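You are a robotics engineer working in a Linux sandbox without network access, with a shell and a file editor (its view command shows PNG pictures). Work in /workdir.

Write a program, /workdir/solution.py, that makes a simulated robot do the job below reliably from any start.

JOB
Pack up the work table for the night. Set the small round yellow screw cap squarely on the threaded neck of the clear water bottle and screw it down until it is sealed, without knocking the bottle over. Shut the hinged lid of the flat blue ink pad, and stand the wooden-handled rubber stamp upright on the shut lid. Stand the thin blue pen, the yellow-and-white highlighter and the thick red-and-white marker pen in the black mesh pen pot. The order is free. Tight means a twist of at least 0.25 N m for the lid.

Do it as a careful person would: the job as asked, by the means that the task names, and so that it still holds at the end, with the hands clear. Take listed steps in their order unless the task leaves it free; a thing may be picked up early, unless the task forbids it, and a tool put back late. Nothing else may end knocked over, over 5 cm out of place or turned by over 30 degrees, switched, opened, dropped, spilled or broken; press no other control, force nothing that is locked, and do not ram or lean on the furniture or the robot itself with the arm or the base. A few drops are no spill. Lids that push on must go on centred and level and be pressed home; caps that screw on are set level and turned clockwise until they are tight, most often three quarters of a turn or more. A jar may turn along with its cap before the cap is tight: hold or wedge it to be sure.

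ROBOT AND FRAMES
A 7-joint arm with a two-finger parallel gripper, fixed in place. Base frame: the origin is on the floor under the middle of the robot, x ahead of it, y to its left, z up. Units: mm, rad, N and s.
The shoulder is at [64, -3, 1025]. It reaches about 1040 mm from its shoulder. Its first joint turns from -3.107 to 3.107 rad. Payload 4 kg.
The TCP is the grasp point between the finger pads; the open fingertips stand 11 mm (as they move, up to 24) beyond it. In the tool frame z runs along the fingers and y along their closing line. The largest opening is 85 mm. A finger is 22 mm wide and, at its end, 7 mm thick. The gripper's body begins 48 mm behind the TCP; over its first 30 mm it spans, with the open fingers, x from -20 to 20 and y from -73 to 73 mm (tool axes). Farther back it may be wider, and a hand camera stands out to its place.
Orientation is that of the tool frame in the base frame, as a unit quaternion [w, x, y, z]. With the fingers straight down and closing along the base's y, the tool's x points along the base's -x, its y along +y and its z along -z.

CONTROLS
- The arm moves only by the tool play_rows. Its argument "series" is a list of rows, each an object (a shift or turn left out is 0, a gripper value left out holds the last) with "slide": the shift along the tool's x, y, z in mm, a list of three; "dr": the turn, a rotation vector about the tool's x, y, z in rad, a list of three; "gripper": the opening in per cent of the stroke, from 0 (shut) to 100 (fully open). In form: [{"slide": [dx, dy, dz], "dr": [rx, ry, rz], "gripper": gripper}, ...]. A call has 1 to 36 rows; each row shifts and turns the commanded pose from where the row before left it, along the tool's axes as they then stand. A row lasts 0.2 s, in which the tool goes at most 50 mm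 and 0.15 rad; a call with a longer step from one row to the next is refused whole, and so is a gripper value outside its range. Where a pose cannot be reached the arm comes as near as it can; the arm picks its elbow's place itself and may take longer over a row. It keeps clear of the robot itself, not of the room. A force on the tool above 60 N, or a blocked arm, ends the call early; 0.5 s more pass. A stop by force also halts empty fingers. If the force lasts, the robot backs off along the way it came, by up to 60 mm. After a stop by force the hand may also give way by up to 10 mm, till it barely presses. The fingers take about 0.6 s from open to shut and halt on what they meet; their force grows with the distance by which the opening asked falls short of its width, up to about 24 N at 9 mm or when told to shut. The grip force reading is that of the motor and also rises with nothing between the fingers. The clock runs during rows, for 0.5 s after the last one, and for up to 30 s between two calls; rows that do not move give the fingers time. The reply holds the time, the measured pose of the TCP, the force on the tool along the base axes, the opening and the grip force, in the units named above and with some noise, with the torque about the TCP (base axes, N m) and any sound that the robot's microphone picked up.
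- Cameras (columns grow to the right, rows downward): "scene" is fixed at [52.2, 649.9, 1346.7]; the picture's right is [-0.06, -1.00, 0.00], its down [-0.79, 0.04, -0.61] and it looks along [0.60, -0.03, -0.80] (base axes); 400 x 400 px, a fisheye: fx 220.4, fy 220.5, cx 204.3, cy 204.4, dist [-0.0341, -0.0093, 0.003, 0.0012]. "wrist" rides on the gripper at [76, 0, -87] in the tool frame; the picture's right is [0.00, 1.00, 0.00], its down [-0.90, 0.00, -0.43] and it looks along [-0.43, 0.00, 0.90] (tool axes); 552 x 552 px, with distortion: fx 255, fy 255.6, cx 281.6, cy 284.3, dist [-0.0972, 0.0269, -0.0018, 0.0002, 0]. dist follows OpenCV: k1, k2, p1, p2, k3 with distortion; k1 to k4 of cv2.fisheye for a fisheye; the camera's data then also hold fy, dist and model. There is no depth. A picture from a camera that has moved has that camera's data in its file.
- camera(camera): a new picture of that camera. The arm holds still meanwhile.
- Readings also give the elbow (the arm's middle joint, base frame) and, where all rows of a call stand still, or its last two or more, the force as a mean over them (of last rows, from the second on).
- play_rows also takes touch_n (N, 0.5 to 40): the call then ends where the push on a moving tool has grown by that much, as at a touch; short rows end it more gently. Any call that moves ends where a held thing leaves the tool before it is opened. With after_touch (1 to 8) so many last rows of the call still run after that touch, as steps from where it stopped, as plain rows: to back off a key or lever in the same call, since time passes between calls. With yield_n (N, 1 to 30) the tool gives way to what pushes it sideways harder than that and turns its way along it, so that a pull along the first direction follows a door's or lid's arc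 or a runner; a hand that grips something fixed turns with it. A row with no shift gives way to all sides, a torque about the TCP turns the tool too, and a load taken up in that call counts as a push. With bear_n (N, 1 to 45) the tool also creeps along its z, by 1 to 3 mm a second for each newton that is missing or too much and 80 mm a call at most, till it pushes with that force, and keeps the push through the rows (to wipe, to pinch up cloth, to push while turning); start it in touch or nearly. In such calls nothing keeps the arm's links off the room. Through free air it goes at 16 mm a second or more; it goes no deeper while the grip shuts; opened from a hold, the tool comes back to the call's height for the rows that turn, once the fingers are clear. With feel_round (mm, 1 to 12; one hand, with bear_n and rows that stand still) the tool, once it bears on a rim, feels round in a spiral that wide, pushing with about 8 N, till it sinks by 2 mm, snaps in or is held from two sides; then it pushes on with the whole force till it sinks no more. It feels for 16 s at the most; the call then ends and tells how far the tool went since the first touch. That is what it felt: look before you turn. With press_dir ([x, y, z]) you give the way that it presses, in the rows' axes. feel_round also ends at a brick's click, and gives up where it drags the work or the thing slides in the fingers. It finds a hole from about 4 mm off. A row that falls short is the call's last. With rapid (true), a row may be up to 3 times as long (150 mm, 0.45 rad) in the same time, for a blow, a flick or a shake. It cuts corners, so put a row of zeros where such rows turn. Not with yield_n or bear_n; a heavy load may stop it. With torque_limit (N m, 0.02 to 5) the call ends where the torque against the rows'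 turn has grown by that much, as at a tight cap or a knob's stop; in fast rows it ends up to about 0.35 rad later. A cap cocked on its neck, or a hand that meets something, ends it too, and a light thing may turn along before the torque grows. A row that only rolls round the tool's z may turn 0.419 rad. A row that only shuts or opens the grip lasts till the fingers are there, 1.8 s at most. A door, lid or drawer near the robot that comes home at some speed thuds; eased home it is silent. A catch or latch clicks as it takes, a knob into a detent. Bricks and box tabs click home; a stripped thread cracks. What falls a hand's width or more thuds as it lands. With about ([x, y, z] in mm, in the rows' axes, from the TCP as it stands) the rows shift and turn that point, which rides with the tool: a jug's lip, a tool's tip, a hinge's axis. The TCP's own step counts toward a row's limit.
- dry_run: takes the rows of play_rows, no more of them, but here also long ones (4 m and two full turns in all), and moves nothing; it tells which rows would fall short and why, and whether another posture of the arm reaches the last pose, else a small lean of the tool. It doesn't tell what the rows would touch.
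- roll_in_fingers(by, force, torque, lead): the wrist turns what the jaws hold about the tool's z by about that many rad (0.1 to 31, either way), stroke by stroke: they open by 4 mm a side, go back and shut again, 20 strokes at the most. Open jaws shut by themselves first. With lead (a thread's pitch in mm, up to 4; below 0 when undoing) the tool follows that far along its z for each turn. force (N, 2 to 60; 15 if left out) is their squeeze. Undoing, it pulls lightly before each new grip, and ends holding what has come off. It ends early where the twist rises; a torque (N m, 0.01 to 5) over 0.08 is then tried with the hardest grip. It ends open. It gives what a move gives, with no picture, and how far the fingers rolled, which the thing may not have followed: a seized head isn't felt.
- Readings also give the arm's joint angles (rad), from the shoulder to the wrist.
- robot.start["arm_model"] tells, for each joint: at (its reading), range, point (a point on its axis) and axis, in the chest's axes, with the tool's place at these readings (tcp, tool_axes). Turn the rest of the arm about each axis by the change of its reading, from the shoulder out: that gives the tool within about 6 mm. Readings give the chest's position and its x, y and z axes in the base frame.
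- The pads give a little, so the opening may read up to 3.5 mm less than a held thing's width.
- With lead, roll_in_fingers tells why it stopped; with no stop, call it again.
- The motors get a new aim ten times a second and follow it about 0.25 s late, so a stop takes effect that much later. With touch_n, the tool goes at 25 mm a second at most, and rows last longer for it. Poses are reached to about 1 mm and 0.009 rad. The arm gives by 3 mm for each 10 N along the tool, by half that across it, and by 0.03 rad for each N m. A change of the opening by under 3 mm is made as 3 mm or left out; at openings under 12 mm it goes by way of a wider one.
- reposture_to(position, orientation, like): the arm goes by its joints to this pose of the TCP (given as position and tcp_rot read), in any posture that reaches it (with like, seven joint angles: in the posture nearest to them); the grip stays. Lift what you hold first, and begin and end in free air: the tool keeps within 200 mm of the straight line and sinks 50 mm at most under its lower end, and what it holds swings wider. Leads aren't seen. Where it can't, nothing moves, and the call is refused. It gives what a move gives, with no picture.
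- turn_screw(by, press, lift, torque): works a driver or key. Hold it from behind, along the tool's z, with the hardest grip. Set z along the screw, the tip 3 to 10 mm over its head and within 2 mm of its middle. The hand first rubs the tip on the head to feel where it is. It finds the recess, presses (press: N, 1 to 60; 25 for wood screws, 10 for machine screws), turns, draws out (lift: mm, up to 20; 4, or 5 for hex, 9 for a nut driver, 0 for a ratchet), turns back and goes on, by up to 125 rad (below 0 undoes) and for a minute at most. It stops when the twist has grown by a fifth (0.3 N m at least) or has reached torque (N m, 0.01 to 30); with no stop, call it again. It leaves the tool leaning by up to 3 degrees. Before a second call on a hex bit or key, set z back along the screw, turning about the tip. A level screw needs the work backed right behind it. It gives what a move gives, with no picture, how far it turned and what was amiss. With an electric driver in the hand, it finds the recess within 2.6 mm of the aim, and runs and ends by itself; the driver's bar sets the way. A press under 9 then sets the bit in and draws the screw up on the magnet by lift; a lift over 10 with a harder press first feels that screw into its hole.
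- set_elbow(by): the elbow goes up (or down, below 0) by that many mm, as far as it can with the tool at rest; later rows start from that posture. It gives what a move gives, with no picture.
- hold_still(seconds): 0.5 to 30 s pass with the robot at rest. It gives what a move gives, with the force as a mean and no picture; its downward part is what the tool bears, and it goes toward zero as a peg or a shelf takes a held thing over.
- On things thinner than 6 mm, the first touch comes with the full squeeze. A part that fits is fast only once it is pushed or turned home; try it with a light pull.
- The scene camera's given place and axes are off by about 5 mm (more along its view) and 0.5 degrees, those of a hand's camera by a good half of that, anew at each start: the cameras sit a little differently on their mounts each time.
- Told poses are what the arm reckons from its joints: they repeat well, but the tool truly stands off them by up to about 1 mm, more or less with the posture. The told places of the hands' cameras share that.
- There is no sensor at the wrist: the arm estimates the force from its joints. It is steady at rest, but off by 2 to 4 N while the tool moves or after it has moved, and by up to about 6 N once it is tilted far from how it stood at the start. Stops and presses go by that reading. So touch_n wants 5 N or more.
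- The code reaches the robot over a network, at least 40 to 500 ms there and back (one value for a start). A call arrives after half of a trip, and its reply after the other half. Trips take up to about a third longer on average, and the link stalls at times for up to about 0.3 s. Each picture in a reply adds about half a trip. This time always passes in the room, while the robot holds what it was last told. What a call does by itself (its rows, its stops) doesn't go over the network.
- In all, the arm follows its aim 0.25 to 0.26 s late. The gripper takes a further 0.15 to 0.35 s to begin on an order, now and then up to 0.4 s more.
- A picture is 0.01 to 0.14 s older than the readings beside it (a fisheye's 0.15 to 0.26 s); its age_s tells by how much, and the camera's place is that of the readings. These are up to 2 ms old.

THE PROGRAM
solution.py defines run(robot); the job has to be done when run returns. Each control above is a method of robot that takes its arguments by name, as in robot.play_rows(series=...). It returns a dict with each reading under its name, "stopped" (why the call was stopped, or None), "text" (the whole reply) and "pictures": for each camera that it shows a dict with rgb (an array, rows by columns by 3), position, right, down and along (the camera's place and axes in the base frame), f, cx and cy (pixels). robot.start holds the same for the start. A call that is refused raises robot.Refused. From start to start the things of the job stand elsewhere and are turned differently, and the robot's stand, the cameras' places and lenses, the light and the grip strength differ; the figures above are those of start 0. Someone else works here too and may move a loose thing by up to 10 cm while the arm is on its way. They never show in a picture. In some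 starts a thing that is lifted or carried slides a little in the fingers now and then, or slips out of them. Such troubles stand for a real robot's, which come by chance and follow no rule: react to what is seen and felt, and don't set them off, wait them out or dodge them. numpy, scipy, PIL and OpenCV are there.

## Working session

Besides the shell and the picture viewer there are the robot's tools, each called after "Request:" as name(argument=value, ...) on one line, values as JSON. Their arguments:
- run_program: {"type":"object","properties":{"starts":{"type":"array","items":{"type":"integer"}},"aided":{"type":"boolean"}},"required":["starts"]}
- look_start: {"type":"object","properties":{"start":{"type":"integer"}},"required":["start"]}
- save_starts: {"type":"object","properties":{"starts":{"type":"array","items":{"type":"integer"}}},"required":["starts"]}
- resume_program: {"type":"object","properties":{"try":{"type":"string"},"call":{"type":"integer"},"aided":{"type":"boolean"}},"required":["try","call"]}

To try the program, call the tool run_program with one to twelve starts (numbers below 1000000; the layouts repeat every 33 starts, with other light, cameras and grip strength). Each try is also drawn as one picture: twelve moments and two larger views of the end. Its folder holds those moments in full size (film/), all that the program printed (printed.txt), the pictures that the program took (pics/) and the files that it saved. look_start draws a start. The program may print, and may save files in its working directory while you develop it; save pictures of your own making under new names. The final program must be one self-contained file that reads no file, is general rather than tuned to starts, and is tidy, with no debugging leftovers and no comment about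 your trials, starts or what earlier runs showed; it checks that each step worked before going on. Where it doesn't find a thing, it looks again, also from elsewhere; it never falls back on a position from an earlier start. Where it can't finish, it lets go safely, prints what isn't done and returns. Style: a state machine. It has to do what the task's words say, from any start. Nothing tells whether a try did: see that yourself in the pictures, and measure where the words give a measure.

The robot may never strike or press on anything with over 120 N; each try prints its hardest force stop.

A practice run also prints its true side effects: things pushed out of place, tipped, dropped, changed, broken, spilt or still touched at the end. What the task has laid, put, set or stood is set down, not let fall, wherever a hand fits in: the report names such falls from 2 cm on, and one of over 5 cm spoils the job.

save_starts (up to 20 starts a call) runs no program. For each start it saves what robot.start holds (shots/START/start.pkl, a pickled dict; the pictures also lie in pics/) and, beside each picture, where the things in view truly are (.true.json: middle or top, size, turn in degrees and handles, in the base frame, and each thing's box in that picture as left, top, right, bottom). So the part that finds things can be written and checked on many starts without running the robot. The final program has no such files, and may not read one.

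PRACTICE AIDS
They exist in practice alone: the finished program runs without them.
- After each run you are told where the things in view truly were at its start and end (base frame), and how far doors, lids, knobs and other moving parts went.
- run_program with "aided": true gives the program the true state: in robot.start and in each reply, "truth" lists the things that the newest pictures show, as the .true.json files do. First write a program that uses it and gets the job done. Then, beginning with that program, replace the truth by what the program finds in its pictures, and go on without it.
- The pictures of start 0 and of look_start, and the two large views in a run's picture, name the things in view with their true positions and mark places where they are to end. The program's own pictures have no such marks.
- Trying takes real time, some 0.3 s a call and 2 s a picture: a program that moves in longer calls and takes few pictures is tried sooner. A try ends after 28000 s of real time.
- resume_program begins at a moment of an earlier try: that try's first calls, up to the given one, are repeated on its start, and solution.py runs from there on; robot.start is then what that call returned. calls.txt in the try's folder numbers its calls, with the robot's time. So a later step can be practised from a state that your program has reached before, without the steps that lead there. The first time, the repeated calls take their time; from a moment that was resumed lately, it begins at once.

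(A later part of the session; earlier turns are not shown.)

Request:
run_program(starts=[8,12,24,2,7,10], aided=true)

```text
start 8: the program ran to its end; ended at 778 s after 369 calls; force stops 0; side effects: none; picture: runs/048_start8/film.png
truly, at the start (base frame, mm): water bottle middle [611.0, -13.0, 886.0], turned 116.0 degrees; ink pad lid middle [486.0, 357.0, 822.0], turned to 110.0 degrees (shut 0.0, open 180.0); rubber stamp middle [812.0, 74.0, 817.0], turned -73.0 degrees; ink pad middle [539.0, 349.0, 786.0], turned 81.0 degrees; pen middle [445.0, 82.0, 785.0], turned -114.0 degrees; pen pot middle [655.0, 154.0, 829.0], turned -37.0 degrees; highlighter middle [541.0, -97.0, 788.0], turned 0.0 degrees; marker pen middle [441.0, -151.0, 789.0], turned 0.0 degrees
truly, at the end (base frame, mm): water bottle middle [606.0, -14.0, 886.0], turned -60.0 degrees; ink pad lid middle [540.0, 350.0, 794.0], turned to -0.0 degrees (shut 0.0, open 180.0); rubber stamp middle [540.0, 350.0, 833.0], turned 170.0 degrees; ink pad middle [540.0, 350.0, 786.0], turned 81.0 degrees; pen middle [659.0, 145.0, 844.0], turned 175.0 degrees; pen pot middle [655.0, 154.0, 829.0], turned -37.0 degrees; highlighter middle [649.0, 171.0, 851.0], turned 3.0 degrees; marker pen middle [667.0, 165.0, 843.0], turned -63.0 degrees; marker pen cap middle [665.0, 183.0, 891.0], turned -63.0 degrees; highlighter cap middle [650.0, 171.0, 804.0], turned 3.0 degrees; lid middle [606.0, -14.0, 990.0], turned -10.0 degrees; poetry book cover middle [730.0, 417.0, 811.0], turned to -0.0 degrees (shut 0.0, open 180.0); book middle [730.0, 412.0, 795.0], turned -90.0 degrees; middle table drawer middle [548.0, -25.0, 657.0], slid to 0.0 (shut 0.0, open 330.0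); sponge middle [925.0, 235.0, 796.0]; pencil middle [915.0, 60.0, 784.0], turned -81.0 degrees
truly, parts that move: ink pad lid turns from 0 (shut) to 180 (open) degrees: 110 at the start, -0 to 110 on the way, -0 at the end; poetry book cover turns from 0 (shut) to 180 (open) degrees: -0 at the start, -0 to -0 on the way, -0 at the end; spray bottle trigger turns from 0 (shut) to 20 (open) degrees: -0 at the start, -0 to -0 on the way, -0 at the end; left table drawer slides from 0 (shut) to 330 (open) mm: 0 at the start, 0 to 0 on the way, 0 at the end; middle table drawer slides from 0 (shut) to 330 (open) mm: 0 at the start, 0 to 0 on the way, 0 at the end; desk fan vanes turns from 0 (shut) to 180 (open) degrees: -0 at the start, -0 to -0 on the way, -0 at the end; desk fan speed dial turns from 0 (shut) to 120 (open) degrees: 0 at the start, 0 to 0 on the way, 0 at the end; kitchen scale tare button slides from 0 (shut) to 2 (open) mm: -0 at the start, -0 to -0 on the way, -0 at the end
Trouble with standing the stamp on the pad: dropped on purpose.
Trouble with standing the highlighter in the pot: the arm has no free way there.
Trouble with standing the thin pen in the pot: the arm has no free way there.
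Trouble with sealing the bottle: dropped on purpose.
The cap is tight: it holds a twist of 0.43 N m.

start 12: the program ran to its end; ended at 580 s after 314 calls; force stops 0; side effects: none; picture: runs/048_start12/film.png
truly, at the start (base frame, mm): water bottle middle [784.0, 201.0, 886.0], turned -150.0 degrees; ink pad lid middle [469.0, 429.0, 822.0], turned to 110.0 degrees (shut 0.0, open 180.0); rubber stamp middle [650.0, 206.0, 817.0], turned 128.0 degrees; ink pad middle [520.0, 444.0, 786.0], turned 106.0 degrees; pen middle [474.0, 6.0, 785.0], turned 110.0 degrees; pen pot middle [714.0, 88.0, 829.0], turned 19.0 degrees; highlighter middle [590.0, -97.0, 788.0], turned 0.0 degrees; marker pen middle [491.0, -151.0, 789.0], turned 0.0 degrees; marker pen cap middle [492.0, -99.0, 789.0], turned 0.0 degrees; highlighter cap middle [591.0, -50.0, 788.0], turned 0.0 degrees
truly, at the end (base frame, mm): water bottle middle [784.0, 201.0, 886.0], turned -150.0 degrees; ink pad lid middle [521.0, 445.0, 794.0], turned to -0.0 degrees (shut 0.0, open 180.0); rubber stamp middle [522.0, 445.0, 833.0], turned -92.0 degrees; ink pad middle [521.0, 445.0, 786.0], turned 106.0 degrees; pen middle [719.0, 86.0, 842.0], turned 140.0 degrees; pen pot middle [714.0, 88.0, 829.0], turned 20.0 degrees; highlighter middle [700.0, 77.0, 851.0], turned 102.0 degrees; marker pen middle [723.0, 103.0, 843.0], turned 35.0 degrees; marker pen cap middle [723.0, 103.0, 896.0], turned 35.0 degrees; highlighter cap middle [700.0, 77.0, 804.0], turned 102.0 degrees; lid middle [829.0, 170.0, 786.0], turned -56.0 degrees; poetry book cover middle [780.0, 416.0, 811.0], turned to -0.0 degrees (shut 0.0, open 180.0); book middle [780.0, 412.0, 795.0], turned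 -90.0 degrees; sponge middle [975.0, 235.0, 796.0]; pencil middle [965.0, 60.0, 784.0], turned -81.0 degrees; middle table drawer middle [598.0, -25.0, 657.0], slid to 0.0 (shut 0.0, open 330.0)
truly, parts that move: ink pad lid turns from 0 (shut) to 180 (open) degrees: 110 at the start, -0 to 110 on the way, -0 at the end; poetry book cover turns from 0 (shut) to 180 (open) degrees: -0 at the start, -0 to -0 on the way, -0 at the end; left table drawer slides from 0 (shut) to 330 (open) mm: 0 at the start, 0 to 0 on the way, 0 at the end; middle table drawer slides from 0 (shut) to 330 (open) mm: 0 at the start, 0 to 0 on the way, 0 at the end; kitchen scale tare button slides from 0 (shut) to 2 (open) mm: -0 at the start, -0 to -0 on the way, -0 at the end; desk fan vanes turns from 0 (shut) to 180 (open) degrees: -0 at the start, -0 to -0 on the way, -0 at the end; spray bottle trigger turns from 0 (shut) to 20 (open) degrees: -0 at the start, -0 to -0 on the way, -0 at the end
Trouble with standing the highlighter in the pot: the arm has no free way there.
Trouble with standing the thin pen in the pot: the thin pen has moved.
Trouble with standing the thin pen in the pot: dropped on purpose.
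Trouble with sealing the bottle: dropped on purpose.
Trouble with sealing the bottle: the arm has no free way there.
Trouble with sealing the bottle: the arm has no free way there.
Trouble with sealing the bottle: the arm has no free way there.
Trouble with sealing the bottle: the arm has no free way there.
Trouble with sealing the bottle: the arm has no free way there.
Trouble with sealing the bottle: the arm has no free way there.
Trouble with sealing the bottle: the arm has no free way there.
Trouble with sealing the bottle: the arm has no free way there.
Trouble with sealing the bottle: the arm has no free way there.
Trouble with sealing the bottle: the arm has no free way there.
Trouble with sealing the bottle: the arm has no free way there.
Not done: sealing the bottle.

start 24: the program ran to its end; ended at 1065 s after 529 calls; force stops 0; side effects: none; picture: runs/048_start24/film.png
truly, at the start (base frame, mm): water bottle middle [524.0, 78.0, 886.0], turned 116.0 degrees; ink pad lid middle [418.0, 476.0, 822.0], turned to 110.0 degrees (shut 0.0, open 180.0); rubber stamp middle [673.0, 336.0, 817.0], turned 30.0 degrees; ink pad middle [432.0, 424.0, 786.0], turned 16.0 degrees; pen middle [363.0, 69.0, 785.0], turned 91.0 degrees; pen pot middle [680.0, 94.0, 829.0], turned 21.0 degrees; highlighter middle [540.0, -47.0, 788.0], turned 0.0 degrees; marker pen middle [441.0, -101.0, 789.0], turned 0.0 degrees
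truly, at the end (base frame, mm): water bottle middle [524.0, 74.0, 886.0], turned -53.0 degrees; ink pad lid middle [433.0, 425.0, 794.0], turned to -0.0 degrees (shut 0.0, open 180.0); rubber stamp middle [433.0, 424.0, 833.0], turned 151.0 degrees; ink pad middle [433.0, 425.0, 786.0], turned 16.0 degrees; pen middle [675.0, 81.0, 843.0], turned -11.0 degrees; pen pot middle [670.0, 91.0, 829.0], turned 18.0 degrees; highlighter middle [654.0, 91.0, 849.0], turned -24.0 degrees; marker pen middle [677.0, 105.0, 855.0], turned -48.0 degrees; lid middle [524.0, 74.0, 990.0], turned 178.0 degrees; marker pen cap middle [678.0, 82.0, 808.0], turned -48.0 degrees; kitchen scale tare button middle [644.0, -175.0, 799.0], slid to -0.0 (shut 0.0, open 2.0); kitchen scale middle [730.0, -120.0, 789.0], turned -90.0 degrees; middle table drawer middle [548.0, 25.0, 657.0], slid to 0.0 (shut 0.0, open 330.0); spray bottle middle [930.0, -50.0, 915.0], turned -70.0 degrees; index card middle [655.0, -300.0, 780.0], turned -85.0 degrees; index card middle [755.0, -295.0, 780.0], turned -93.0 degrees
truly, parts that move: ink pad lid turns from 0 (shut) to 180 (open) degrees: 110 at the start, -0 to 110 on the way, -0 at the end; poetry book cover turns from 0 (shut) to 180 (open) degrees: -0 at the start, -0 to -0 on the way, -0 at the end; spray bottle trigger turns from 0 (shut) to 20 (open) degrees: -0 at the start, -0 to -0 on the way, -0 at the end; left table drawer slides from 0 (shut) to 330 (open) mm: 0 at the start, 0 to 0 on the way, 0 at the end; middle table drawer slides from 0 (shut) to 330 (open) mm: 0 at the start, 0 to 0 on the way, 0 at the end; right table drawer slides from 0 (shut) to 330 (open) mm: 0 at the start, 0 to 0 on the way, 0 at the end; history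 book cover turns from 0 (shut) to 180 (open) degrees: -0 at the start, -0 to -0 on the way, -0 at the end; kitchen scale tare button slides from 0 (shut) to 2 (open) mm: -0 at the start, -0 to -0 on the way, -0 at the end
Trouble with standing the thin pen in the pot: the thin pen has moved.
Trouble with standing the thin pen in the pot: the pen pot is not where it was seen.
Trouble with standing the thin pen in the pot: the pen pot is not where it was seen.
Trouble with sealing the bottle: dropped on purpose.
The cap is tight: it holds a twist of 0.27 N m.
Trouble with standing the thin pen in the pot: the pen pot is not where it was seen.
Trouble with standing the thin pen in the pot: the pen pot is not where it was seen.
Trouble with standing the thin pen in the pot: the pen pot is not where it was seen.
Trouble with standing the thin pen in the pot: the pen pot is not where it was seen.
Trouble with standing the thin pen in the pot: the pen pot is not where it was seen.
Trouble with standing the thin pen in the pot: the pen pot is not where it was seen.
Trouble with standing the thin pen in the pot: the pen pot is not where it was seen.
Trouble with standing the thin pen in the pot: the pen pot is not where it was seen.
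Trouble with standing the thin pen in the pot: the pen pot is not where it was seen.
Not done: standing the thin pen in the pot.

start 2: the program ran to its end; ended at 734 s after 412 calls; force stops 0; side effects: none; picture: runs/048_start2/film.png
truly, at the start (base frame, mm): water bottle middle [575.0, 91.0, 886.0], turned 136.0 degrees; ink pad lid middle [450.0, 531.0, 822.0], turned to 110.0 degrees (shut 0.0, open 180.0); rubber stamp middle [451.0, 342.0, 817.0], turned 22.0 degrees; pen middle [676.0, 119.0, 785.0], turned -62.0 degrees; pen pot middle [788.0, 289.0, 829.0], turned -20.0 degrees; highlighter middle [540.0, -47.0, 788.0], turned 0.0 degrees; marker pen middle [441.0, -101.0, 789.0], turned 0.0 degrees; marker pen cap middle [442.0, -49.0, 789.0], turned 0.0 degrees; highlighter cap middle [541.0, 0.0, 788.0], turned 0.0 degrees; kitchen scale tare button middle [644.0, -175.0, 799.0], slid to -0.0 (shut 0.0, open 2.0)
truly, at the end (base frame, mm): water bottle middle [570.0, 92.0, 886.0], turned -35.0 degrees; ink pad lid middle [471.0, 582.0, 794.0], turned to -0.0 degrees (shut 0.0, open 180.0); rubber stamp middle [471.0, 583.0, 833.0], turned 42.0 degrees; ink pad middle [471.0, 582.0, 786.0], turned 157.0 degrees; pen middle [793.0, 316.0, 854.0], turned -106.0 degrees; pen pot middle [788.0, 289.0, 829.0], turned -20.0 degrees; highlighter middle [775.0, 303.0, 838.0], turned 40.0 degrees; marker pen middle [780.0, 277.0, 859.0], turned 154.0 degrees; highlighter cap middle [775.0, 303.0, 885.0], turned 40.0 degrees; lid middle [570.0, 92.0, 990.0], turned -23.0 degrees; marker pen cap middle [780.0, 277.0, 806.0], turned 154.0 degrees; sponge middle [925.0, 285.0, 796.0]; poetry book cover middle [730.0, 466.0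, 811.0], turned to -0.0 degrees (shut 0.0, open 180.0); pencil middle [915.0, 110.0, 784.0], turned -81.0 degrees; book middle [730.0, 462.0, 795.0], turned -90.0 degrees; book label middle [882.0, 450.0, 780.0], turned -90.0 degrees
truly, parts that move: ink pad lid turns from 0 (shut) to 180 (open) degrees: 110 at the start, -0 to 110 on the way, -0 at the end; kitchen scale tare button slides from 0 (shut) to 2 (open) mm: -0 at the start, -0 to -0 on the way, -0 at the end; poetry book cover turns from 0 (shut) to 180 (open) degrees: -0 at the start, -0 to -0 on the way, -0 at the end; spray bottle trigger turns from 0 (shut) to 20 (open) degrees: -0 at the start, -0 to -0 on the way, -0 at the end; left table drawer slides from 0 (shut) to 330 (open) mm: 0 at the start, 0 to 0 on the way, 0 at the end; middle table drawer slides from 0 (shut) to 330 (open) mm: 0 at the start, 0 to 0 on the way, 0 at the end; history book cover turns from 0 (shut) to 180 (open) degrees: -0 at the start, -0 to -0 on the way, -0 at the end; desk fan vanes turns from 0 (shut) to 180 (open) degrees: -0 at the start, -0 to -0 on the way, -0 at the end
Trouble with standing the marker pen in the pot: dropped on purpose.
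Trouble with standing the marker pen in the pot: a finger came down on something.
Trouble with standing the highlighter in the pot: the highlighter is not where it was seen.
Trouble with standing the highlighter in the pot: the arm has no free way there.
Trouble with standing the highlighter in the pot: the arm has no free way there.
Trouble with standing the thin pen in the pot: the arm has no free way there.
Trouble with sealing the bottle: the arm has no free way there.
The cap is tight: it holds a twist of 0.40 N m.

start 7: the program ran to its end; ended at 1681 s after 850 calls; force stops 0; side effects: stamp tipped; stamp was dropped, not set down; picture: runs/048_start7/film.png
truly, at the start (base frame, mm): water bottle middle [584.0, 95.0, 886.0], turned 90.0 degrees; ink pad lid middle [636.0, 223.0, 822.0], turned to 110.0 degrees (shut 0.0, open 180.0); rubber stamp middle [528.0, 349.0, 817.0], turned 105.0 degrees; ink pad middle [582.0, 221.0, 786.0], turned -87.0 degrees; pen middle [388.0, 180.0, 785.0], turned -109.0 degrees; pen pot middle [727.0, 54.0, 829.0], turned 164.0 degrees; highlighter middle [490.0, -97.0, 788.0], turned 0.0 degrees; marker pen middle [391.0, -151.0, 789.0], turned 0.0 degrees
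truly, at the end (base frame, mm): water bottle middle [585.0, 94.0, 886.0], turned -79.0 degrees; ink pad lid middle [583.0, 221.0, 794.0], turned to -0.0 degrees (shut 0.0, open 180.0); rubber stamp middle [642.0, 101.0, 794.0], turned 20.0 degrees; ink pad middle [583.0, 221.0, 786.0], turned -87.0 degrees; pen middle [711.0, 33.0, 844.0], turned 125.0 degrees; pen pot middle [710.0, 26.0, 829.0], turned -176.0 degrees; highlighter middle [702.0, 8.0, 851.0], turned 98.0 degrees; marker pen middle [721.0, 43.0, 843.0], turned -10.0 degrees; lid middle [585.0, 94.0, 990.0], turned 120.0 degrees; marker pen cap middle [721.0, 43.0, 896.0], turned -10.0 degrees; highlighter cap middle [708.0, 20.0, 806.0], turned 98.0 degrees; kitchen scale middle [680.0, -170.0, 789.0], turned -90.0 degrees; kitchen scale tare button middle [594.0, -225.0, 799.0], slid to -0.0 (shut 0.0, open 2.0); spray bottle middle [880.0, -100.0, 915.0], turned -70.0 degrees; pencil middle [865.0, 60.0, 784.0], turned -81.0 degrees; middle table drawer middle [498.0, -25.0, 657.0], slid to 0.0 (shut 0.0, open 330.0)
truly, parts that move: ink pad lid turns from 0 (shut) to 180 (open) degrees: 110 at the start, -0 to 110 on the way, -0 at the end; poetry book cover turns from 0 (shut) to 180 (open) degrees: -0 at the start, -0 to -0 on the way, -0 at the end; spray bottle trigger turns from 0 (shut) to 20 (open) degrees: -0 at the start, -0 to -0 on the way, -0 at the end; middle table drawer slides from 0 (shut) to 330 (open) mm: 0 at the start, 0 to 0 on the way, 0 at the end; left table drawer slides from 0 (shut) to 330 (open) mm: 0 at the start, 0 to 0 on the way, 0 at the end; desk fan vanes turns from 0 (shut) to 180 (open) degrees: -0 at the start, -0 to -0 on the way, -0 at the end; kitchen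 scale tare button slides from 0 (shut) to 2 (open) mm: -0 at the start, -0 to -0 on the way, -0 at the end; desk fan speed dial turns from 0 (shut) to 120 (open) degrees: 0 at the start, 0 to 0 on the way, 0 at the end
Trouble with standing the stamp on the pad: dropped on purpose.
Trouble with standing the stamp on the pad: the arm has no free way there.
Trouble with standing the stamp on the pad: the arm has no free way there.
Trouble with standing the marker pen in the pot: dropped on purpose.
Trouble with standing the marker pen in the pot: a finger came down on something.
Trouble with standing the marker pen in the pot: a finger came down on something.
Trouble with standing the highlighter in the pot: the arm has no free way there.
Trouble with standing the thin pen in the pot: the thin pen has moved.
Trouble with standing the thin pen in the pot: it slipped out of the fingers.
Trouble with standing the thin pen in the pot: it slipped out of the fingers.
Trouble with sealing the bottle: the arm has no free way there.
Trouble with sealing the bottle: the cap does not sit on the neck.
Trouble with standing the stamp on the pad: the arm has no free way there.
Trouble with standing the stamp on the pad: the arm has no free way there.
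Trouble with standing the stamp on the pad: the arm has no free way there.
Trouble with standing the marker pen in the pot: a finger came down on something.
Trouble with standing the marker pen in the pot: a finger came down on something.
Trouble with standing the thin pen in the pot: dropped on purpose.
The cap is tight: it holds a twist of 0.36 N m.
Trouble with standing the stamp on the pad: the arm has no free way there.
Trouble with standing the stamp on the pad: the arm has no free way there.
Trouble with standing the stamp on the pad: the arm has no free way there.
Trouble with standing the marker pen in the pot: it did not touch down where it should.
Trouble with standing the marker pen in the pot: it did not touch down where it should.
Trouble with standing the stamp on the pad: the arm has no free way there.
Trouble with standing the stamp on the pad: the arm has no free way there.
Trouble with standing the stamp on the pad: the arm has no free way there.
Trouble with standing the marker pen in the pot: the pen pot has moved.
Not done: standing the stamp on the pad.

start 10: the program ran to its end; ended at 776 s after 440 calls; force stops 0; side effects: none; picture: runs/048_start10/film.png
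truly, at the start (base frame, mm): water bottle middle [624.0, 139.0, 886.0], turned -79.0 degrees; ink pad lid middle [467.0, 336.0, 822.0], turned to 110.0 degrees (shut 0.0, open 180.0); rubber stamp middle [462.0, 130.0, 817.0], turned 1.0 degrees; ink pad middle [514.0, 361.0, 786.0], turned 118.0 degrees; pen middle [396.0, 32.0, 785.0], turned 64.0 degrees; pen pot middle [767.0, 83.0, 829.0], turned -156.0 degrees; highlighter middle [541.0, -97.0, 788.0], turned 0.0 degrees; marker pen middle [441.0, -151.0, 789.0], turned 0.0 degrees; marker pen cap middle [442.0, -98.0, 789.0], turned 0.0 degrees; highlighter cap middle [541.0, -50.0, 788.0], turned 0.0 degrees
truly, at the end (base frame, mm): water bottle middle [619.0, 140.0, 886.0], turned 112.0 degrees; ink pad lid middle [515.0, 361.0, 794.0], turned to -0.0 degrees (shut 0.0, open 180.0); rubber stamp middle [518.0, 361.0, 833.0], turned 61.0 degrees; ink pad middle [515.0, 361.0, 786.0], turned 118.0 degrees; pen middle [770.0, 83.0, 842.0], turned -4.0 degrees; pen pot middle [763.0, 85.0, 829.0], turned -158.0 degrees; highlighter middle [765.0, 69.0, 851.0], turned 82.0 degrees; marker pen middle [772.0, 100.0, 843.0], turned -8.0 degrees; lid middle [619.0, 140.0, 990.0], turned 78.0 degrees; marker pen cap middle [772.0, 100.0, 896.0], turned -8.0 degrees; highlighter cap middle [765.0, 69.0, 804.0], turned 82.0 degrees; spray bottle trigger middle [917.0, -66.0, 1005.0], turned to -0.0 degrees (shut 0.0, open 20.0); kitchen scale middle [730.0, -170.0, 789.0], turned -90.0 degrees; spray bottle middle [930.0, -100.0, 915.0], turned -70.0 degrees; pencil middle [915.0, 60.0, 784.0], turned -81.0 degrees; middle table drawer middle [548.0, -25.0, 657.0], slid to 0.0 (shut 0.0, open 330.0)
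truly, parts that move: ink pad lid turns from 0 (shut) to 180 (open) degrees: 110 at the start, -0 to 110 on the way, -0 at the end; poetry book cover turns from 0 (shut) to 180 (open) degrees: -0 at the start, -0 to -0 on the way, -0 at the end; spray bottle trigger turns from 0 (shut) to 20 (open) degrees: -0 at the start, -0 to -0 on the way, -0 at the end; left table drawer slides from 0 (shut) to 330 (open) mm: 0 at the start, 0 to 0 on the way, 0 at the end; middle table drawer slides from 0 (shut) to 330 (open) mm: 0 at the start, 0 to 0 on the way, 0 at the end; kitchen scale tare button slides from 0 (shut) to 2 (open) mm: -0 at the start, -0 to -0 on the way, -0 at the end; desk fan vanes turns from 0 (shut) to 180 (open) degrees: -0 at the start, -0 to -0 on the way, -0 at the end; desk fan speed dial turns from 0 (shut) to 120 (open) degrees: 0 at the start, 0 to 0 on the way, 0 at the end
Trouble with standing the marker pen in the pot: dropped on purpose.
Trouble with standing the thin pen in the pot: dropped on purpose.
Trouble with standing the thin pen in the pot: it slipped out of the fingers.
Trouble with sealing the bottle: dropped on purpose.
The cap is tight: it holds a twist of 0.33 N m.
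```

```bash
cd /workdir; grep -n "find POT\|inspect ('POT" runs/048_start24/log.txt | cut -c1-130 | head -24; echo; for s in 8 12 2 7 10; do echo $s $(grep "find POT" runs/048_start$s/log.txt | awk '{print $4}' | cut -d/ -f1); done; for d in runs/047_*; do echo $d $(grep "find POT" $d/log.txt | awk '{print $4}' | cut -d/ -f1); done
```

```text
10:[34] find POT 0.80/0.46 [680.6,93.1]    err 0.6,-0.9 v6 
58:[162] find POT 0.76/0.00 [681.5,92.8]    err 1.5,-1.2 v20 
66:[198] find POT 0.71/0.00 [679.9,93.2]    err -0.1,-0.8 v24 
80:[238] find POT 0.71/0.00 [680.8,93.3]    err 0.8,-0.7 v28 
88:[276] find POT 0.61/0.00 [679.7,93.2]    err -0.3,-0.8 v32 
113:[322] find POT 0.58/0.00 [679.6,94.6]    err -0.4,0.6 v39 
126:[356] find POT 0.45/0.08 [669.4,90.2]    err -0.6,-0.8 v43 LOW
133:[366] find POT 0.55/0.00 [669.6,90.3]    err -0.4,-0.7 v45 
136:[372] inspect ('POT', 0.55, 3271, 0.0, 0.0) ('POT', 0.56, 3265, 0.0, 0.0) ('POT', 0.55, 3246, 0.0, 0.0) ('POT', 0.55, 3225, 0.
137:[372] find POT 0.55/0.00 [668.9,90.4]    err -1.1,-0.6 v47 
142:[381] find POT 0.47/0.00 [669.,90.5]    err -1.0,-0.5 v49 LOW
235:[762] find POT 0.56/0.00 [670.1,90.1]    err 0.1,-0.9 v80 
238:[771] inspect ('POT', 0.52, 2416, 0.0, 0.0) ('POT', 0.22, 0, 0.0, 0.0) ('POT', 0.0, 0, 0.0, 0.0) ('POT', 0.0, 0, 0.0, 0.0)
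239:[771] find POT 0.52/0.00 [670.4,90.]    err 0.4,-1.0 v82 
244:[782] find POT 0.44/0.00 [670.3,90.]    err 0.3,-1.0 v84 LOW
251:[792] find POT 0.59/0.00 [670.4,90.]    err 0.4,-1.0 v86 
254:[800] inspect ('POT', 0.52, 2402, 0.0, 0.0) ('POT', 0.24, 0, 0.0, 0.0) ('POT', 0.0, 0, 0.0, 0.0) ('POT', 0.0, 0, 0.0, 0.0)
255:[800] find POT 0.52/0.00 [670.2,89.8]    err 0.2,-1.2 v88 
260:[811] find POT 0.45/0.00 [670.1,90.1]    err 0.1,-0.9 v90 LOW
267:[822] find POT 0.57/0.00 [670.,90.2]    err 0.0,-0.8 v92 
270:[830] inspect ('POT', 0.53, 2430, 0.0, 0.0) ('POT', 0.53, 2428, 0.0, 0.0) ('POT', 0.23, 0, 0.0, 0.0) ('POT', 0.0, 0, 0.0, 0.0)
271:[830] find POT 0.53/0.00 [670.4,89.9]    err 0.4,-1.1 v94 
276:[841] find POT 0.44/0.00 [670.,90.3]    err 0.0,-0.7 v96 LOW
285:[852] find POT 0.60/0.00 [669.4,90.4]    err -0.6,-0.6 v98 

8 0.80 0.81 0.71 0.74 0.61 0.64 0.57 0.64
12 0.79 0.74 0.70 0.70 0.60 0.60 0.58 0.49 0.53
2 0.77 0.80 0.00 0.80 0.00 0.80 0.80 0.76 0.80 0.70 0.63 0.60 0.55 0.55
7 0.79 0.78 0.75 0.68 0.71 0.68 0.67 0.70 0.55 0.63 0.60 0.63 0.63 0.56 0.55 0.51 0.52
10 0.81 0.82 0.83 0.72 0.73 0.61 0.65 0.54 0.55
runs/047_start14 0.81 0.81 0.70 0.69 0.60 0.61 0.58 0.58
runs/047_start15 0.79 0.75 0.69 0.71 0.61 0.65 0.60 0.59
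runs/047_start17 0.81 0.80 0.68 0.72 0.61 0.67 0.49 0.57
runs/047_start18 0.79 0.78 0.73 0.72 0.60 0.62 0.54 0.55
runs/047_start20 0.82 0.79 0.72 0.69 0.62 0.62 0.59 0.52
runs/047_start21 0.81 0.80 0.71 0.74 0.63 0.64 0.62 0.54 0.49
runs/047_start22 0.81 0.82 0.67 0.74 0.58 0.66 0.54 0.54
runs/047_start24 0.79 0.75 0.71 0.69 0.63 0.57 0.56 0.56
runs/047_start25 0.80 0.79 0.72 0.74 0.62 0.66 0.62 0.62
runs/047_start27 0.83 0.81 0.68 0.73 0.60 0.65 0.54 0.57
runs/047_start30 0.78 0.76 0.70 0.70 0.61 0.61 0.59 0.56
runs/047_start32 0.79 0.73 0.71 0.72 0.63 0.61 0.60 0.55
```

```bash
cd /workdir && grep -v "\] go\|== choose\|== finish\|== recover\|way out" runs/048_start7/log.txt | cut -c1-175 | sed -n '20,135p'
```

```text
[91] came down False -0.52 [0.3,0.9,2.]
[97] grip 29.60 [-0.16,1.35,3.09]
[97] held STAMP 0.79 bias [-0.43,1.18,0.03] change [0.,0.,0.] px 1.0 true [0.11,-0.11,1.62] v12
[101] == set_stamp stamp
[109] DROP stamp near pen pot [639.4,59.8,782.6] r 88.26 h 247.18
[111] SOUND heard: thud ['heard']
[117] TROUBLE dropped on purpose
[119] == search stamp
[126] find LYING_STAMP 0.93/0.46 [634.,123.6] 290  {'STAMP_ON_END': 0.92, 'STAMP': 0.77} err 0.6,-0.9,2.2 tilt 88 v14 
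[138] inspect ('LYING_STAMP', 0.94, 1531, 0.0, 0.0) ('LYING_STAMP', 0.94, 1526, 0.0, 0.0) ('LYING_STAMP', 0.94, 1517, 0.0, 0.0) ('STAMP_ON_END', 0.94, 1451, 0.0, 0.0)
[138] find LYING_STAMP 0.94/0.00 [634.,123.7] 291  {'STAMP': 0.74, 'STAMP_ON_END': 0.94} err 1.1,-0.6,2.2 tilt 88 v16 
[138] == pick stamp
[142] == nudge stamp
[144] TROUBLE the arm has no free way there
[146] == pick stamp
[147] == nudge stamp
[150] TROUBLE the arm has no free way there
[150] == recheck stamp
[161] inspect ('SHUT_PAD', 0.96, 16401, 0.0, 0.0) ('SHUT_PAD', 0.96, 16374, 0.0, 0.0) ('SHUT_PAD', 0.96, 16371, 0.0, 0.0) ('SHUT_PAD', 0.96, 16336, 0.0, 0.0)
[161] find SHUT_PAD 0.96/0.00 [582.7,220.8] 92   err -0.3,-0.2 v18 
[173] inspect ('LYING_STAMP', 0.94, 1519, 0.0, 0.0) ('LYING_STAMP', 0.94, 1516, 0.0, 0.0) ('LYING_STAMP', 0.94, 1515, 0.0, 0.0) ('STAMP_ON_END', 0.93, 1427, 0.0, 0.0)
[173] find LYING_STAMP 0.94/0.00 [634.1,123.6] 291  {'STAMP': 0.73, 'STAMP_ON_END': 0.93} err 1.2,-0.6,2.2 tilt 88 v20 
[173] == pick marker pen
[184] find MARKER 0.88/0.00 [390.6,-141.8] 269   err -0.6,1.7,2.6 tilt 90 v21 
[188] confirm marker pen 1.00 0.89 0.07 0.00 v22
[193] came down True -2.69 [1.5,1.,2.4]
[199] grip 17.20 [1.26,0.55,1.04]
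[199] held MARKER 0.92 bias [-0.62,3.64,-0.02] change [0.,0.,0.] px 1.9 true [1.55,-0.56,0.68] v23
[203] == stand_pen marker pen
[211] DROP marker pen near bottle [625.2,141.7,779.9] r 62.67 h 97.27
[218] TROUBLE dropped on purpose
[220] == search marker pen
[227] find MARKER 0.88/0.00 [788.8,319.1] 352   err -1.7,-0.0,-0.1 tilt 90 v25 
[244] inspect ('MARKER', 0.89, 4532, 0.0, 0.0) ('MARKER', 0.89, 4523, 0.0, 0.0) ('MARKER', 0.89, 3814, 1.0, -0.0) ('MARKER', 0.89, 3809, 1.2, 0.01)
[244] find MARKER 0.89/0.20 [789.2,319.3] 351   err -1.3,0.2,-0.1 tilt 90 v27 
[244] == pick marker pen
[257] find MARKER 0.90/0.00 [788.7,318.5] 351   err -1.9,-0.6,-0.1 tilt 90 v28 
[263] confirm marker pen 1.00 0.87 0.23 0.01 v29
[265] came down True 31.60 [-0.1,0.6,1.2]
[265] TROUBLE a finger came down on something
[267] == search marker pen
[276] find MARKER 0.89/0.00 [788.7,318.6] 351   err -1.8,-0.5,-0.1 tilt 90 v31 
[290] inspect ('MARKER', 0.89, 4639, 0.0, 0.0) ('MARKER', 0.89, 4615, 0.0, 0.0) ('MARKER', 0.9, 3896, 1.0, -0.01) ('MARKER', 0.9, 3891, 1.3, -0.0)
[290] find MARKER 0.89/0.20 [789.2,319.2] 351   err -1.4,0.0,-0.1 tilt 90 v33 
[290] == pick marker pen
[301] find MARKER 0.90/0.00 [788.1,318.8] 351   err -2.5,-0.3,-0.1 tilt 90 v34 
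[307] confirm marker pen 1.00 0.87 0.55 0.00 v35
[309] came down True 31.70 [-2.,-2.4,3.5]
[309] TROUBLE a finger came down on something
[311] == recheck marker pen
[328] inspect ('POT', 0.78, 12242, 0.0, 0.0) ('POT', 0.79, 12222, 0.0, 0.0) ('POT', 0.78, 12216, 0.0, 0.0) ('POT', 0.78, 12205, 0.0, 0.0)
[328] find POT 0.78/0.00 [727.6,53.7]    err 0.6,-0.3 v37 
[328] == pick highlighter
[333] find HIGHLIGHTER 0.89/0.00 [490.5,-90.1] 269   err 0.3,0.1,0.4 tilt 90 v38 
[335] confirm highlighter 1.00 0.91 0.47 0.01 v39
[340] came down True 0.19 [-0.2,0.9,0.6]
[346] grip 15.60 [0.94,0.06,1.05]
[346] held HIGHLIGHTER 0.92 bias [-0.9,1.17,-0.01] change [0.,0.,0.] px 0.8 true [-0.36,-0.45,0.51] v40
[350] == stand_pen highlighter
[350] TROUBLE the arm has no free way there
[352] == stand_pen highlighter
[366] held HIGHLIGHTER 0.85 bias [-0.9,1.17,-0.01] change [-1.04,1.75,0.01] px 1.2 true [0.98,-0.74,-0.99] v41
[366] find POT 0.75/0.00 [728.4,55.6]    err 1.4,1.6 v41 
[369] held HIGHLIGHTER 0.55 bias [-0.9,1.17,-0.01] change [-1.68,0.19,0.01] px 2.1 true [0.52,-0.28,-1.35] v42
[369] spot [3.2,18.2,0.] [0.16,0.88,-0.44] 0
[380] lowered True [0.34,-0.09,-3.88] [-0.9,0.4,2.5]
[380] held HIGHLIGHTER 0.37 bias [-0.9,1.17,-0.01] change [-2.66,3.61,-0.05] px 1.4 true [1.23,-0.28,-0.52] v43
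[380] confirm pen pot 0.88 0.54 1.69 0.00 v43
[395] find POT 0.68/0.00 [727.1,54.2]    err 0.1,0.2 v45 
[395] in pot {'marker pen': 0, 'highlighter': 1145, 'thin pen': 0} 22
[395] == pick thin pen
[403] find THIN_PEN 0.82/0.00 [390.,180.8] 71   err 2.0,0.8,0.1 tilt 0 v46 
[406] MOVED pen [388.0, 180.0, 785.0] -> [406.0, 121.0, 785.0] -109.00 -109.00 0
[406] MOVED pen [406.0, 121.0, 785.0] -> [410.0, 109.0, 785.0] -109.00 -108.00 0
[406] confirm thin pen 1.00 0.00 0.61 0.00 v47
[406] TROUBLE the thin pen has moved
[408] == pick thin pen
[410] find THIN_PEN 0.79/0.23 [411.2,110.5] 72   err 1.2,1.5,0.1 tilt 0 v48 
[414] find THIN_PEN 0.81/0.00 [411.6,109.9] 72   err 1.6,0.9,0.1 tilt 0 v49 
[418] confirm thin pen 1.00 0.83 0.19 0.00 v50
[423] came down True 0.05 [-1.1,2.9,3.]
[430] grip 12.00 [-1.18,1.88,2.13]
[430] held THIN_PEN 0.67 bias [-0.88,1.98,-0.07] change [0.,0.,0.] px 1.7 true [1.73,-0.44,1.02] v51
[433] STOPPED stopped in row 3: the held thing left the tool; the commanded pose is now the measured one
[433] TROUBLE it slipped out of the fingers
[435] == search thin pen
[441] find THIN_PEN 0.79/0.18 [414.3,138.2] 76   err 1.3,1.2,1.2 tilt 54 v53 
[448] inspect ('THIN_PEN', 0.81, 1913, 0.0, 0.0) ('THIN_PEN', 0.81, 1904, 0.0, 0.0) ('THIN_PEN', 0.81, 1900, 0.0, 0.0) ('THIN_PEN', 0.82, 1603, 1.1, -0.0)
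[448] find THIN_PEN 0.81/0.00 [414.2,138.2] 76   err 1.2,1.2,1.2 tilt 54 v55 
[448] == pick thin pen
[467] find THIN_PEN 0.85/0.00 [413.8,137.3] 76   err 0.8,0.3,1.2 tilt 54 v56 
[470] confirm thin pen 1.00 0.84 0.26 0.01 v57
[475] came down True 0.00 [0.2,0.7,1.6]
[479] grip 9.20 [-0.82,0.56,1.1]
[479] held THIN_PEN 0.88 bias [-0.24,1.76,0.07] change [0.,0.,0.] px 1.9 true [-0.93,-0.01,0.85] v58
[483] STOPPED stopped in row 3: the held thing left the tool; the commanded pose is now the measured one
[483] TROUBLE it slipped out of the fingers
[484] == recheck thin pen
[499] inspect ('POT', 0.71, 9805, 0.0, 0.0) ('POT', 0.71, 9776, 0.0, 0.0) ('POT', 0.71, 9750, 0.0, 0.0) ('POT', 0.71, 9732, 0.0, 0.0)
[499] find POT 0.71/0.00 [727.2,52.5]    err 0.2,-1.5 v60 
[499] == pick cap
[509] find CAP 1.00/0.00 [460.7,199.]    err 0.7,-1.0,0.7 tilt 0 v61 
[512] confirm cap 1.00 1.00 0.17 0.00 v62
[517] came down True 0.00 [0.7,0.,2.3]
[522] grip 31.60 [0.8,0.49,1.77]
[535] grip 31.20 [1.07,-0.77,0.77]
[535] held CAP 0.96 bias [0.23,0.37,0.] change [0.,0.,0.] px 0.8 true [0.58,-0.12,-0.33] v63
[539] == set_cap cap
[539] TROUBLE the arm has no free way there
[541] == set_cap cap
[547] held CAP 0.94 bias [0.23,0.37,0.] change [-0.72,-1.67,0.02] px 3.2 true [0.62,-0.3,-1.34] v64
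[547] find BOTTLE 0.58/0.00 [583.,94.9]    err -1.0,-0.1 v64 
[550] held CAP 0.94 bias [0.23,0.37,0.] change [-0.39,-2.26,-0.02] px 0.6 true [-0.2,-0.27,-2.23] v65
[556] held CAP 0.89 bias [0.23,0.37,0.] change [-0.87,-1.34,-0.03] px 0.5 true [-0.06,-0.21,-1.93] v66
[562] held CAP 0.89 bias [0.23,0.37,0.] change [-0.85,-1.81,-0.] px 0.6 true [0.01,0.42,-1.93] v67
[562] pinpoint [583.9,94.8,0.2,1.2] 0.11 [0.59, 0.72, 0.78] [584.0, 95.0, 886.0] axis [-0.,0.,-1.]
```

```bash
cd /workdir && grep -v "\] go\|== choose\|== finish\|== recover\|way out\|inspect\|find " runs/048_start7/log.txt | cut -c1-150 | awk -F'[][]' '$2>=563' | grep -v "== nudge\|== pick stamp\|== recheck" | head -110
```

```text
[564] held CAP 0.73 bias [0.23,0.37,0.] change [-1.21,-2.71,0.03] px 1.7 true [0.33,-0.05,-1.93] v68
[569] lowered True [0.27,0.98,-1.2] [1.6,1.7,3.]
[569] slide -1.20 [-1.21,-2.71,0.03] [-2.3,-1.21]
[578] cap set True [0.35,0.61,-0.4] [1.,1.8,1.5] rel 309 bottle [584.0, 95.0] yaw 90 tilt 0 cap [582.0, 96.0, 1000.0] tilt 0 []
[587] cap set True [0.15,0.31,-0.3] [-0.9,0.4,2.] rel 309 bottle [584.0, 95.0] yaw 90 tilt 0 cap [582.0, 95.0, 1000.0] tilt 1 []
[593] cap set True [0.15,-0.39,-0.5] [-0.3,-0.4,1.6] rel 309 bottle [584.0, 95.0] yaw 90 tilt 0 cap [582.0, 95.0, 1000.0] tilt 0 []
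[602] cap set True [-0.25,-0.09,-0.5] [0.6,-0.3,2.] rel 309 bottle [584.0, 95.0] yaw 90 tilt 0 cap [582.0, 96.0, 1000.0] tilt 0 []
[608] cap set True [-0.75,0.61,-0.6] [1.2,1.1,2.9] rel 309 bottle [584.0, 95.0] yaw 90 tilt 0 cap [581.0, 96.0, 1000.0] tilt 0 []
[614] cap set True [1.25,-0.19,-0.5] [0.6,0.9,2.1] rel 309 bottle [584.0, 95.0] yaw 90 tilt 0 cap [583.0, 95.0, 1000.0] tilt 0 []
[621] cap set True [-0.75,-0.09,-0.5] [-1.,0.4,2.] rel 309 bottle [584.0, 95.0] yaw 90 tilt 0 cap [581.0, 95.0, 1000.0] tilt 0 []
[627] cap set True [-0.05,-0.79,-0.3] [0.7,1.7,0.1] rel 310 bottle [584.0, 95.0] yaw 90 tilt 0 cap [582.0, 94.0, 1000.0] tilt 0 []
[637] cap set True [-0.15,1.51,-0.5] [1.3,1.,1.4] rel 309 bottle [584.0, 95.0] yaw 90 tilt 0 cap [582.0, 97.0, 1000.0] tilt 0 []
[644] cap set True [-0.55,-1.29,-0.5] [2.1,1.1,3.3] rel 310 bottle [584.0, 95.0] yaw 90 tilt 0 cap [581.0, 94.0, 1000.0] tilt 0 []
[651] cap set True [1.55,-0.99,-0.8] [1.4,1.1,1.9] rel 309 bottle [584.0, 95.0] yaw 90 tilt 0 cap [583.0, 94.0, 1000.0] tilt 0 []
[657] cap set True [0.65,1.31,-0.6] [0.,1.4,2.7] rel 309 bottle [584.0, 95.0] yaw 90 tilt 0 cap [583.0, 97.0, 999.0] tilt 0 []
[666] cap set True [-1.75,0.01,-0.6] [-0.1,1.,0.6] rel 310 bottle [584.0, 95.0] yaw 90 tilt 0 cap [580.0, 95.0, 1000.0] tilt 0 []
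[672] cap set True [1.05,-1.39,-0.4] [-0.9,2.4,0.4] rel 310 bottle [584.0, 95.0] yaw 90 tilt 0 cap [583.0, 94.0, 1000.0] tilt 1 []
[678] cap set True [1.55,0.61,-0.5] [-0.4,1.1,0.7] rel 309 bottle [584.0, 95.0] yaw 90 tilt 0 cap [583.0, 96.0, 1000.0] tilt 0 []
[686] cap set True [-1.15,-0.79,-0.5] [0.4,0.4,0.6] rel 310 bottle [584.0, 95.0] yaw 90 tilt 0 cap [581.0, 95.0, 1000.0] tilt 0 []
[693] cap set True [-1.15,1.71,-0.5] [0.8,0.3,2.7] rel 309 bottle [584.0, 95.0] yaw 90 tilt 0 cap [580.0, 97.0, 1000.0] tilt 0 []
[699] cap set True [0.65,-2.09,-0.4] [0.8,-1.4,0.4] rel 310 bottle [584.0, 95.0] yaw 90 tilt 0 cap [582.0, 93.0, 1000.0] tilt 0 []
[708] cap set True [-1.45,1.11,-0.5] [1.3,-1.1,2.5] rel 309 bottle [584.0, 95.0] yaw 90 tilt 0 cap [580.0, 96.0, 1000.0] tilt 0 []
[717] cap set True [-0.75,-2.19,-0.7] [1.5,0.5,1.8] rel 309 bottle [584.0, 95.0] yaw 90 tilt 0 cap [581.0, 93.0, 1000.0] tilt 0 []
[723] cap set True [2.35,1.11,-0.5] [-0.5,0.6,2.3] rel 310 bottle [584.0, 95.0] yaw 90 tilt 0 cap [584.0, 96.0, 1000.0] tilt 0 []
[733] cap set True [1.15,2.21,-0.7] [1.2,0.,1.2] rel 310 bottle [584.0, 95.0] yaw 90 tilt 0 cap [583.0, 98.0, 999.0] tilt 0 []
[741] cap set True [0.75,-0.39,-0.5] [-0.1,0.3,1.2] rel 310 bottle [584.0, 95.0] yaw 90 tilt 0 cap [583.0, 95.0, 999.0] tilt 0 []
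[751] cap set True [-1.65,-1.39,-0.5] [-1.6,-0.3,0.8] rel 309 bottle [584.0, 95.0] yaw 90 tilt 0 cap [580.0, 94.0, 1000.0] tilt 0 []
[751] TROUBLE the cap does not sit on the neck
[756] == put_down cap
[766] lowered True [-0.01,0.23,-0.97] [0.5,-0.4,1.7]
[794] TROUBLE the arm has no free way there
[798] TROUBLE the arm has no free way there
[802] TROUBLE the arm has no free way there
[834] == search marker pen
[863] == pick marker pen
[882] confirm marker pen 1.00 0.87 0.41 0.02 v82
[884] came down True 31.26 [-0.4,0.4,2.2]
[884] TROUBLE a finger came down on something
[886] == search marker pen
[908] == pick marker pen
[921] confirm marker pen 0.97 0.88 0.54 0.01 v88
[924] came down True 29.56 [1.6,0.,1.5]
[924] TROUBLE a finger came down on something
[926] == search marker pen
[946] == pick marker pen
[956] confirm marker pen 1.00 0.87 1.43 0.00 v94
[961] came down True 0.10 [-0.2,1.5,1.]
[966] grip 18.00 [1.22,0.,-2.23]
[966] held MARKER 0.72 bias [-2.7,4.58,-0.01] change [0.,0.,0.] px 4.7 true [1.51,0.36,-0.35] v95
[970] == put_down marker pen
[980] lowered True [-0.12,0.25,9.59] [0.4,0.6,2.6]
[1011] == search thin pen
[1028] == pick thin pen
[1038] confirm thin pen 1.00 0.72 0.08 0.00 v105
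[1043] came down True 0.30 [2.7,1.1,1.5]
[1046] grip 9.20 [2.14,1.97,0.21]
[1046] held THIN_PEN 0.78 bias [-1.12,2.25,0.05] change [0.,0.,0.] px 1.6 true [-1.39,-1.14,1.07] v106
[1048] MOVED marker pen [385.0, 171.0, 794.0] -> [361.0, 165.0, 797.0] -149.00 17.00 96
[1050] MOVED marker pen [361.0, 165.0, 797.0] -> [303.0, 142.0, 788.0] 17.00 22.00 91
[1050] == stand_pen thin pen
[1064] DROP thin pen near pen pot [775.4,121.3,780.6] r 83.85 h 67.03
[1072] TROUBLE dropped on purpose
[1075] == search thin pen
[1082] in pot {'marker pen': 0, 'highlighter': 1140, 'thin pen': 0} 19
[1109] == pick thin pen
[1129] confirm thin pen 1.00 0.86 0.23 0.00 v114
[1134] came down True -0.48 [0.6,0.5,0.7]
[1138] grip 9.20 [1.77,1.6,1.22]
[1138] held THIN_PEN 0.87 bias [-0.81,1.47,0.09] change [0.,0.,0.] px 2.2 true [-2.31,-0.83,-0.27] v115
[1142] == stand_pen thin pen
[1150] held THIN_PEN 0.90 bias [-0.81,1.47,0.09] change [-1.16,-1.12,0.01] px 2.9 true [-1.94,-0.73,1.38] v116
[1153] held THIN_PEN 0.93 bias [-0.81,1.47,0.09] change [-1.18,0.03,0.01] px 1.0 true [-0.71,-0.11,0.51] v117
[1153] spot [11.,-19.1,0.] [0.41,0.71,-0.58] 19
[1165] lowered True [-0.16,0.32,-3.95] [1.4,-0.1,0.8]
[1165] held THIN_PEN 0.85 bias [-0.81,1.47,0.09] change [2.12,4.4,0.07] px 8.2 true [-3.83,-0.55,-4.97] v118
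[1165] confirm pen pot 0.82 0.64 2.54 0.00 v118
[1167] MOVED highlighter [731.0, 72.0, 851.0] -> [712.0, 69.0, 851.0] 102.00 98.00 163
[1169] MOVED highlighter [712.0, 69.0, 851.0] -> [715.0, 46.0, 848.0] 98.00 96.00 155
[1179] in pot {'marker pen': 0, 'highlighter': 1168, 'thin pen': 507} 50
[1179] == pick cap
[1193] confirm cap 1.00 1.00 0.68 0.00 v122
[1199] came down True 0.08 [0.3,-0.3,2.]
[1202] grip 31.60 [0.65,-0.86,0.53]
[1213] grip 31.20 [2.28,2.79,1.35]
[1213] held CAP 0.88 bias [-0.41,0.76,-0.04] change [0.,0.,0.] px 0.6 true [0.33,-0.45,-0.33] v123
[1217] == set_cap cap
[1222] held CAP 0.93 bias [-0.41,0.76,-0.04] change [0.44,-0.89,0.03] px 0.6 true [-0.09,-0.19,-0.03] v124
[1225] held CAP 0.95 bias [-0.41,0.76,-0.04] change [0.15,-0.75,0.02] px 0.3 true [0.39,-0.36,-0.23] v125
[1231] held CAP 0.90 bias [-0.41,0.76,-0.04] change [-0.41,-0.1,0.02] px 0.2 true [0.65,0.53,-0.33] v126
[1238] held CAP 0.82 bias [-0.41,0.76,-0.04] change [-0.08,-1.34,0.05] px 1.0 true [-0.1,-0.35,-0.23] v127
[1238] pinpoint [583.8,94.7,-0.2,0.9] 0.37 [0.6, 0.65, 0.75] [584.0, 95.0, 886.0] axis [0.01,-0.01,-1.]
[1239] held CAP 0.88 bias [-0.41,0.76,-0.04] change [-0.36,-1.3,0.07] px 0.4 true [-0.41,0.27,0.28] v128
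[1244] lowered True [0.08,0.52,-0.2] [1.3,-0.2,2.]
[1244] slide -0.20 [-0.36,-1.3,0.07] [-1.17,-0.19]
[1253] cap set True [-0.39,0.29,-6.4] [0.7,1.8,0.7] rel 109 bottle [584.0, 95.0] yaw 90 tilt 0 cap [584.0, 95.0, 993.0] tilt 0 []
[1253] == screw_cap cap
[1267] stroke 3.80 [0.7,0.3,203.9] [2.,2.3,4.4] rel 257 bottle [585.0, 95.0] yaw 87 tilt 0 cap [585.0, 95.0, 991.0] tilt 0 []
[1272] == tighten_cap cap
[1290] pinpoint [584.6,94.7,0.1,1.2] 0.09 [0.96, 0.95, 0.98] [585.0, 95.0, 886.0] axis [0.,-0.,-1.]
[1312] palm 45.45 [1.8,2.,44.4] [0.64,-0.94,-1.2] -0.24 [0.3,0.33,0.38,0.45,0.36,0.4]
[1326] twist 0.37 6 [584.8,93.5,997.2] rel 198 bottle [585.0, 94.0] yaw 33 tilt 0 cap [585.0, 94.0, 990.0] tilt 0 []
[1349] palm 45.30 [-1.8,-0.2,44.5] [-0.46,-0.41,-0.9] -0.25 [0.35,0.38,0.46,0.22,0.26,0.46]
[1362] twist 0.36 12 [584.9,93.4,997.2] rel 199 bottle [585.0, 94.0] yaw -79 tilt 0 cap [585.0, 94.0, 990.0] tilt 0 []
[1368] TROUBLE the arm has no free way there
[1372] TROUBLE the arm has no free way there
[1376] TROUBLE the arm has no free way there
[1403] == pick marker pen
[1420] confirm marker pen 1.00 0.78 0.49 0.00 v141
[1425] came down True -0.04 [0.3,-0.1,0.9]
[1429] grip 17.60 [1.14,-0.09,-0.69]
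```

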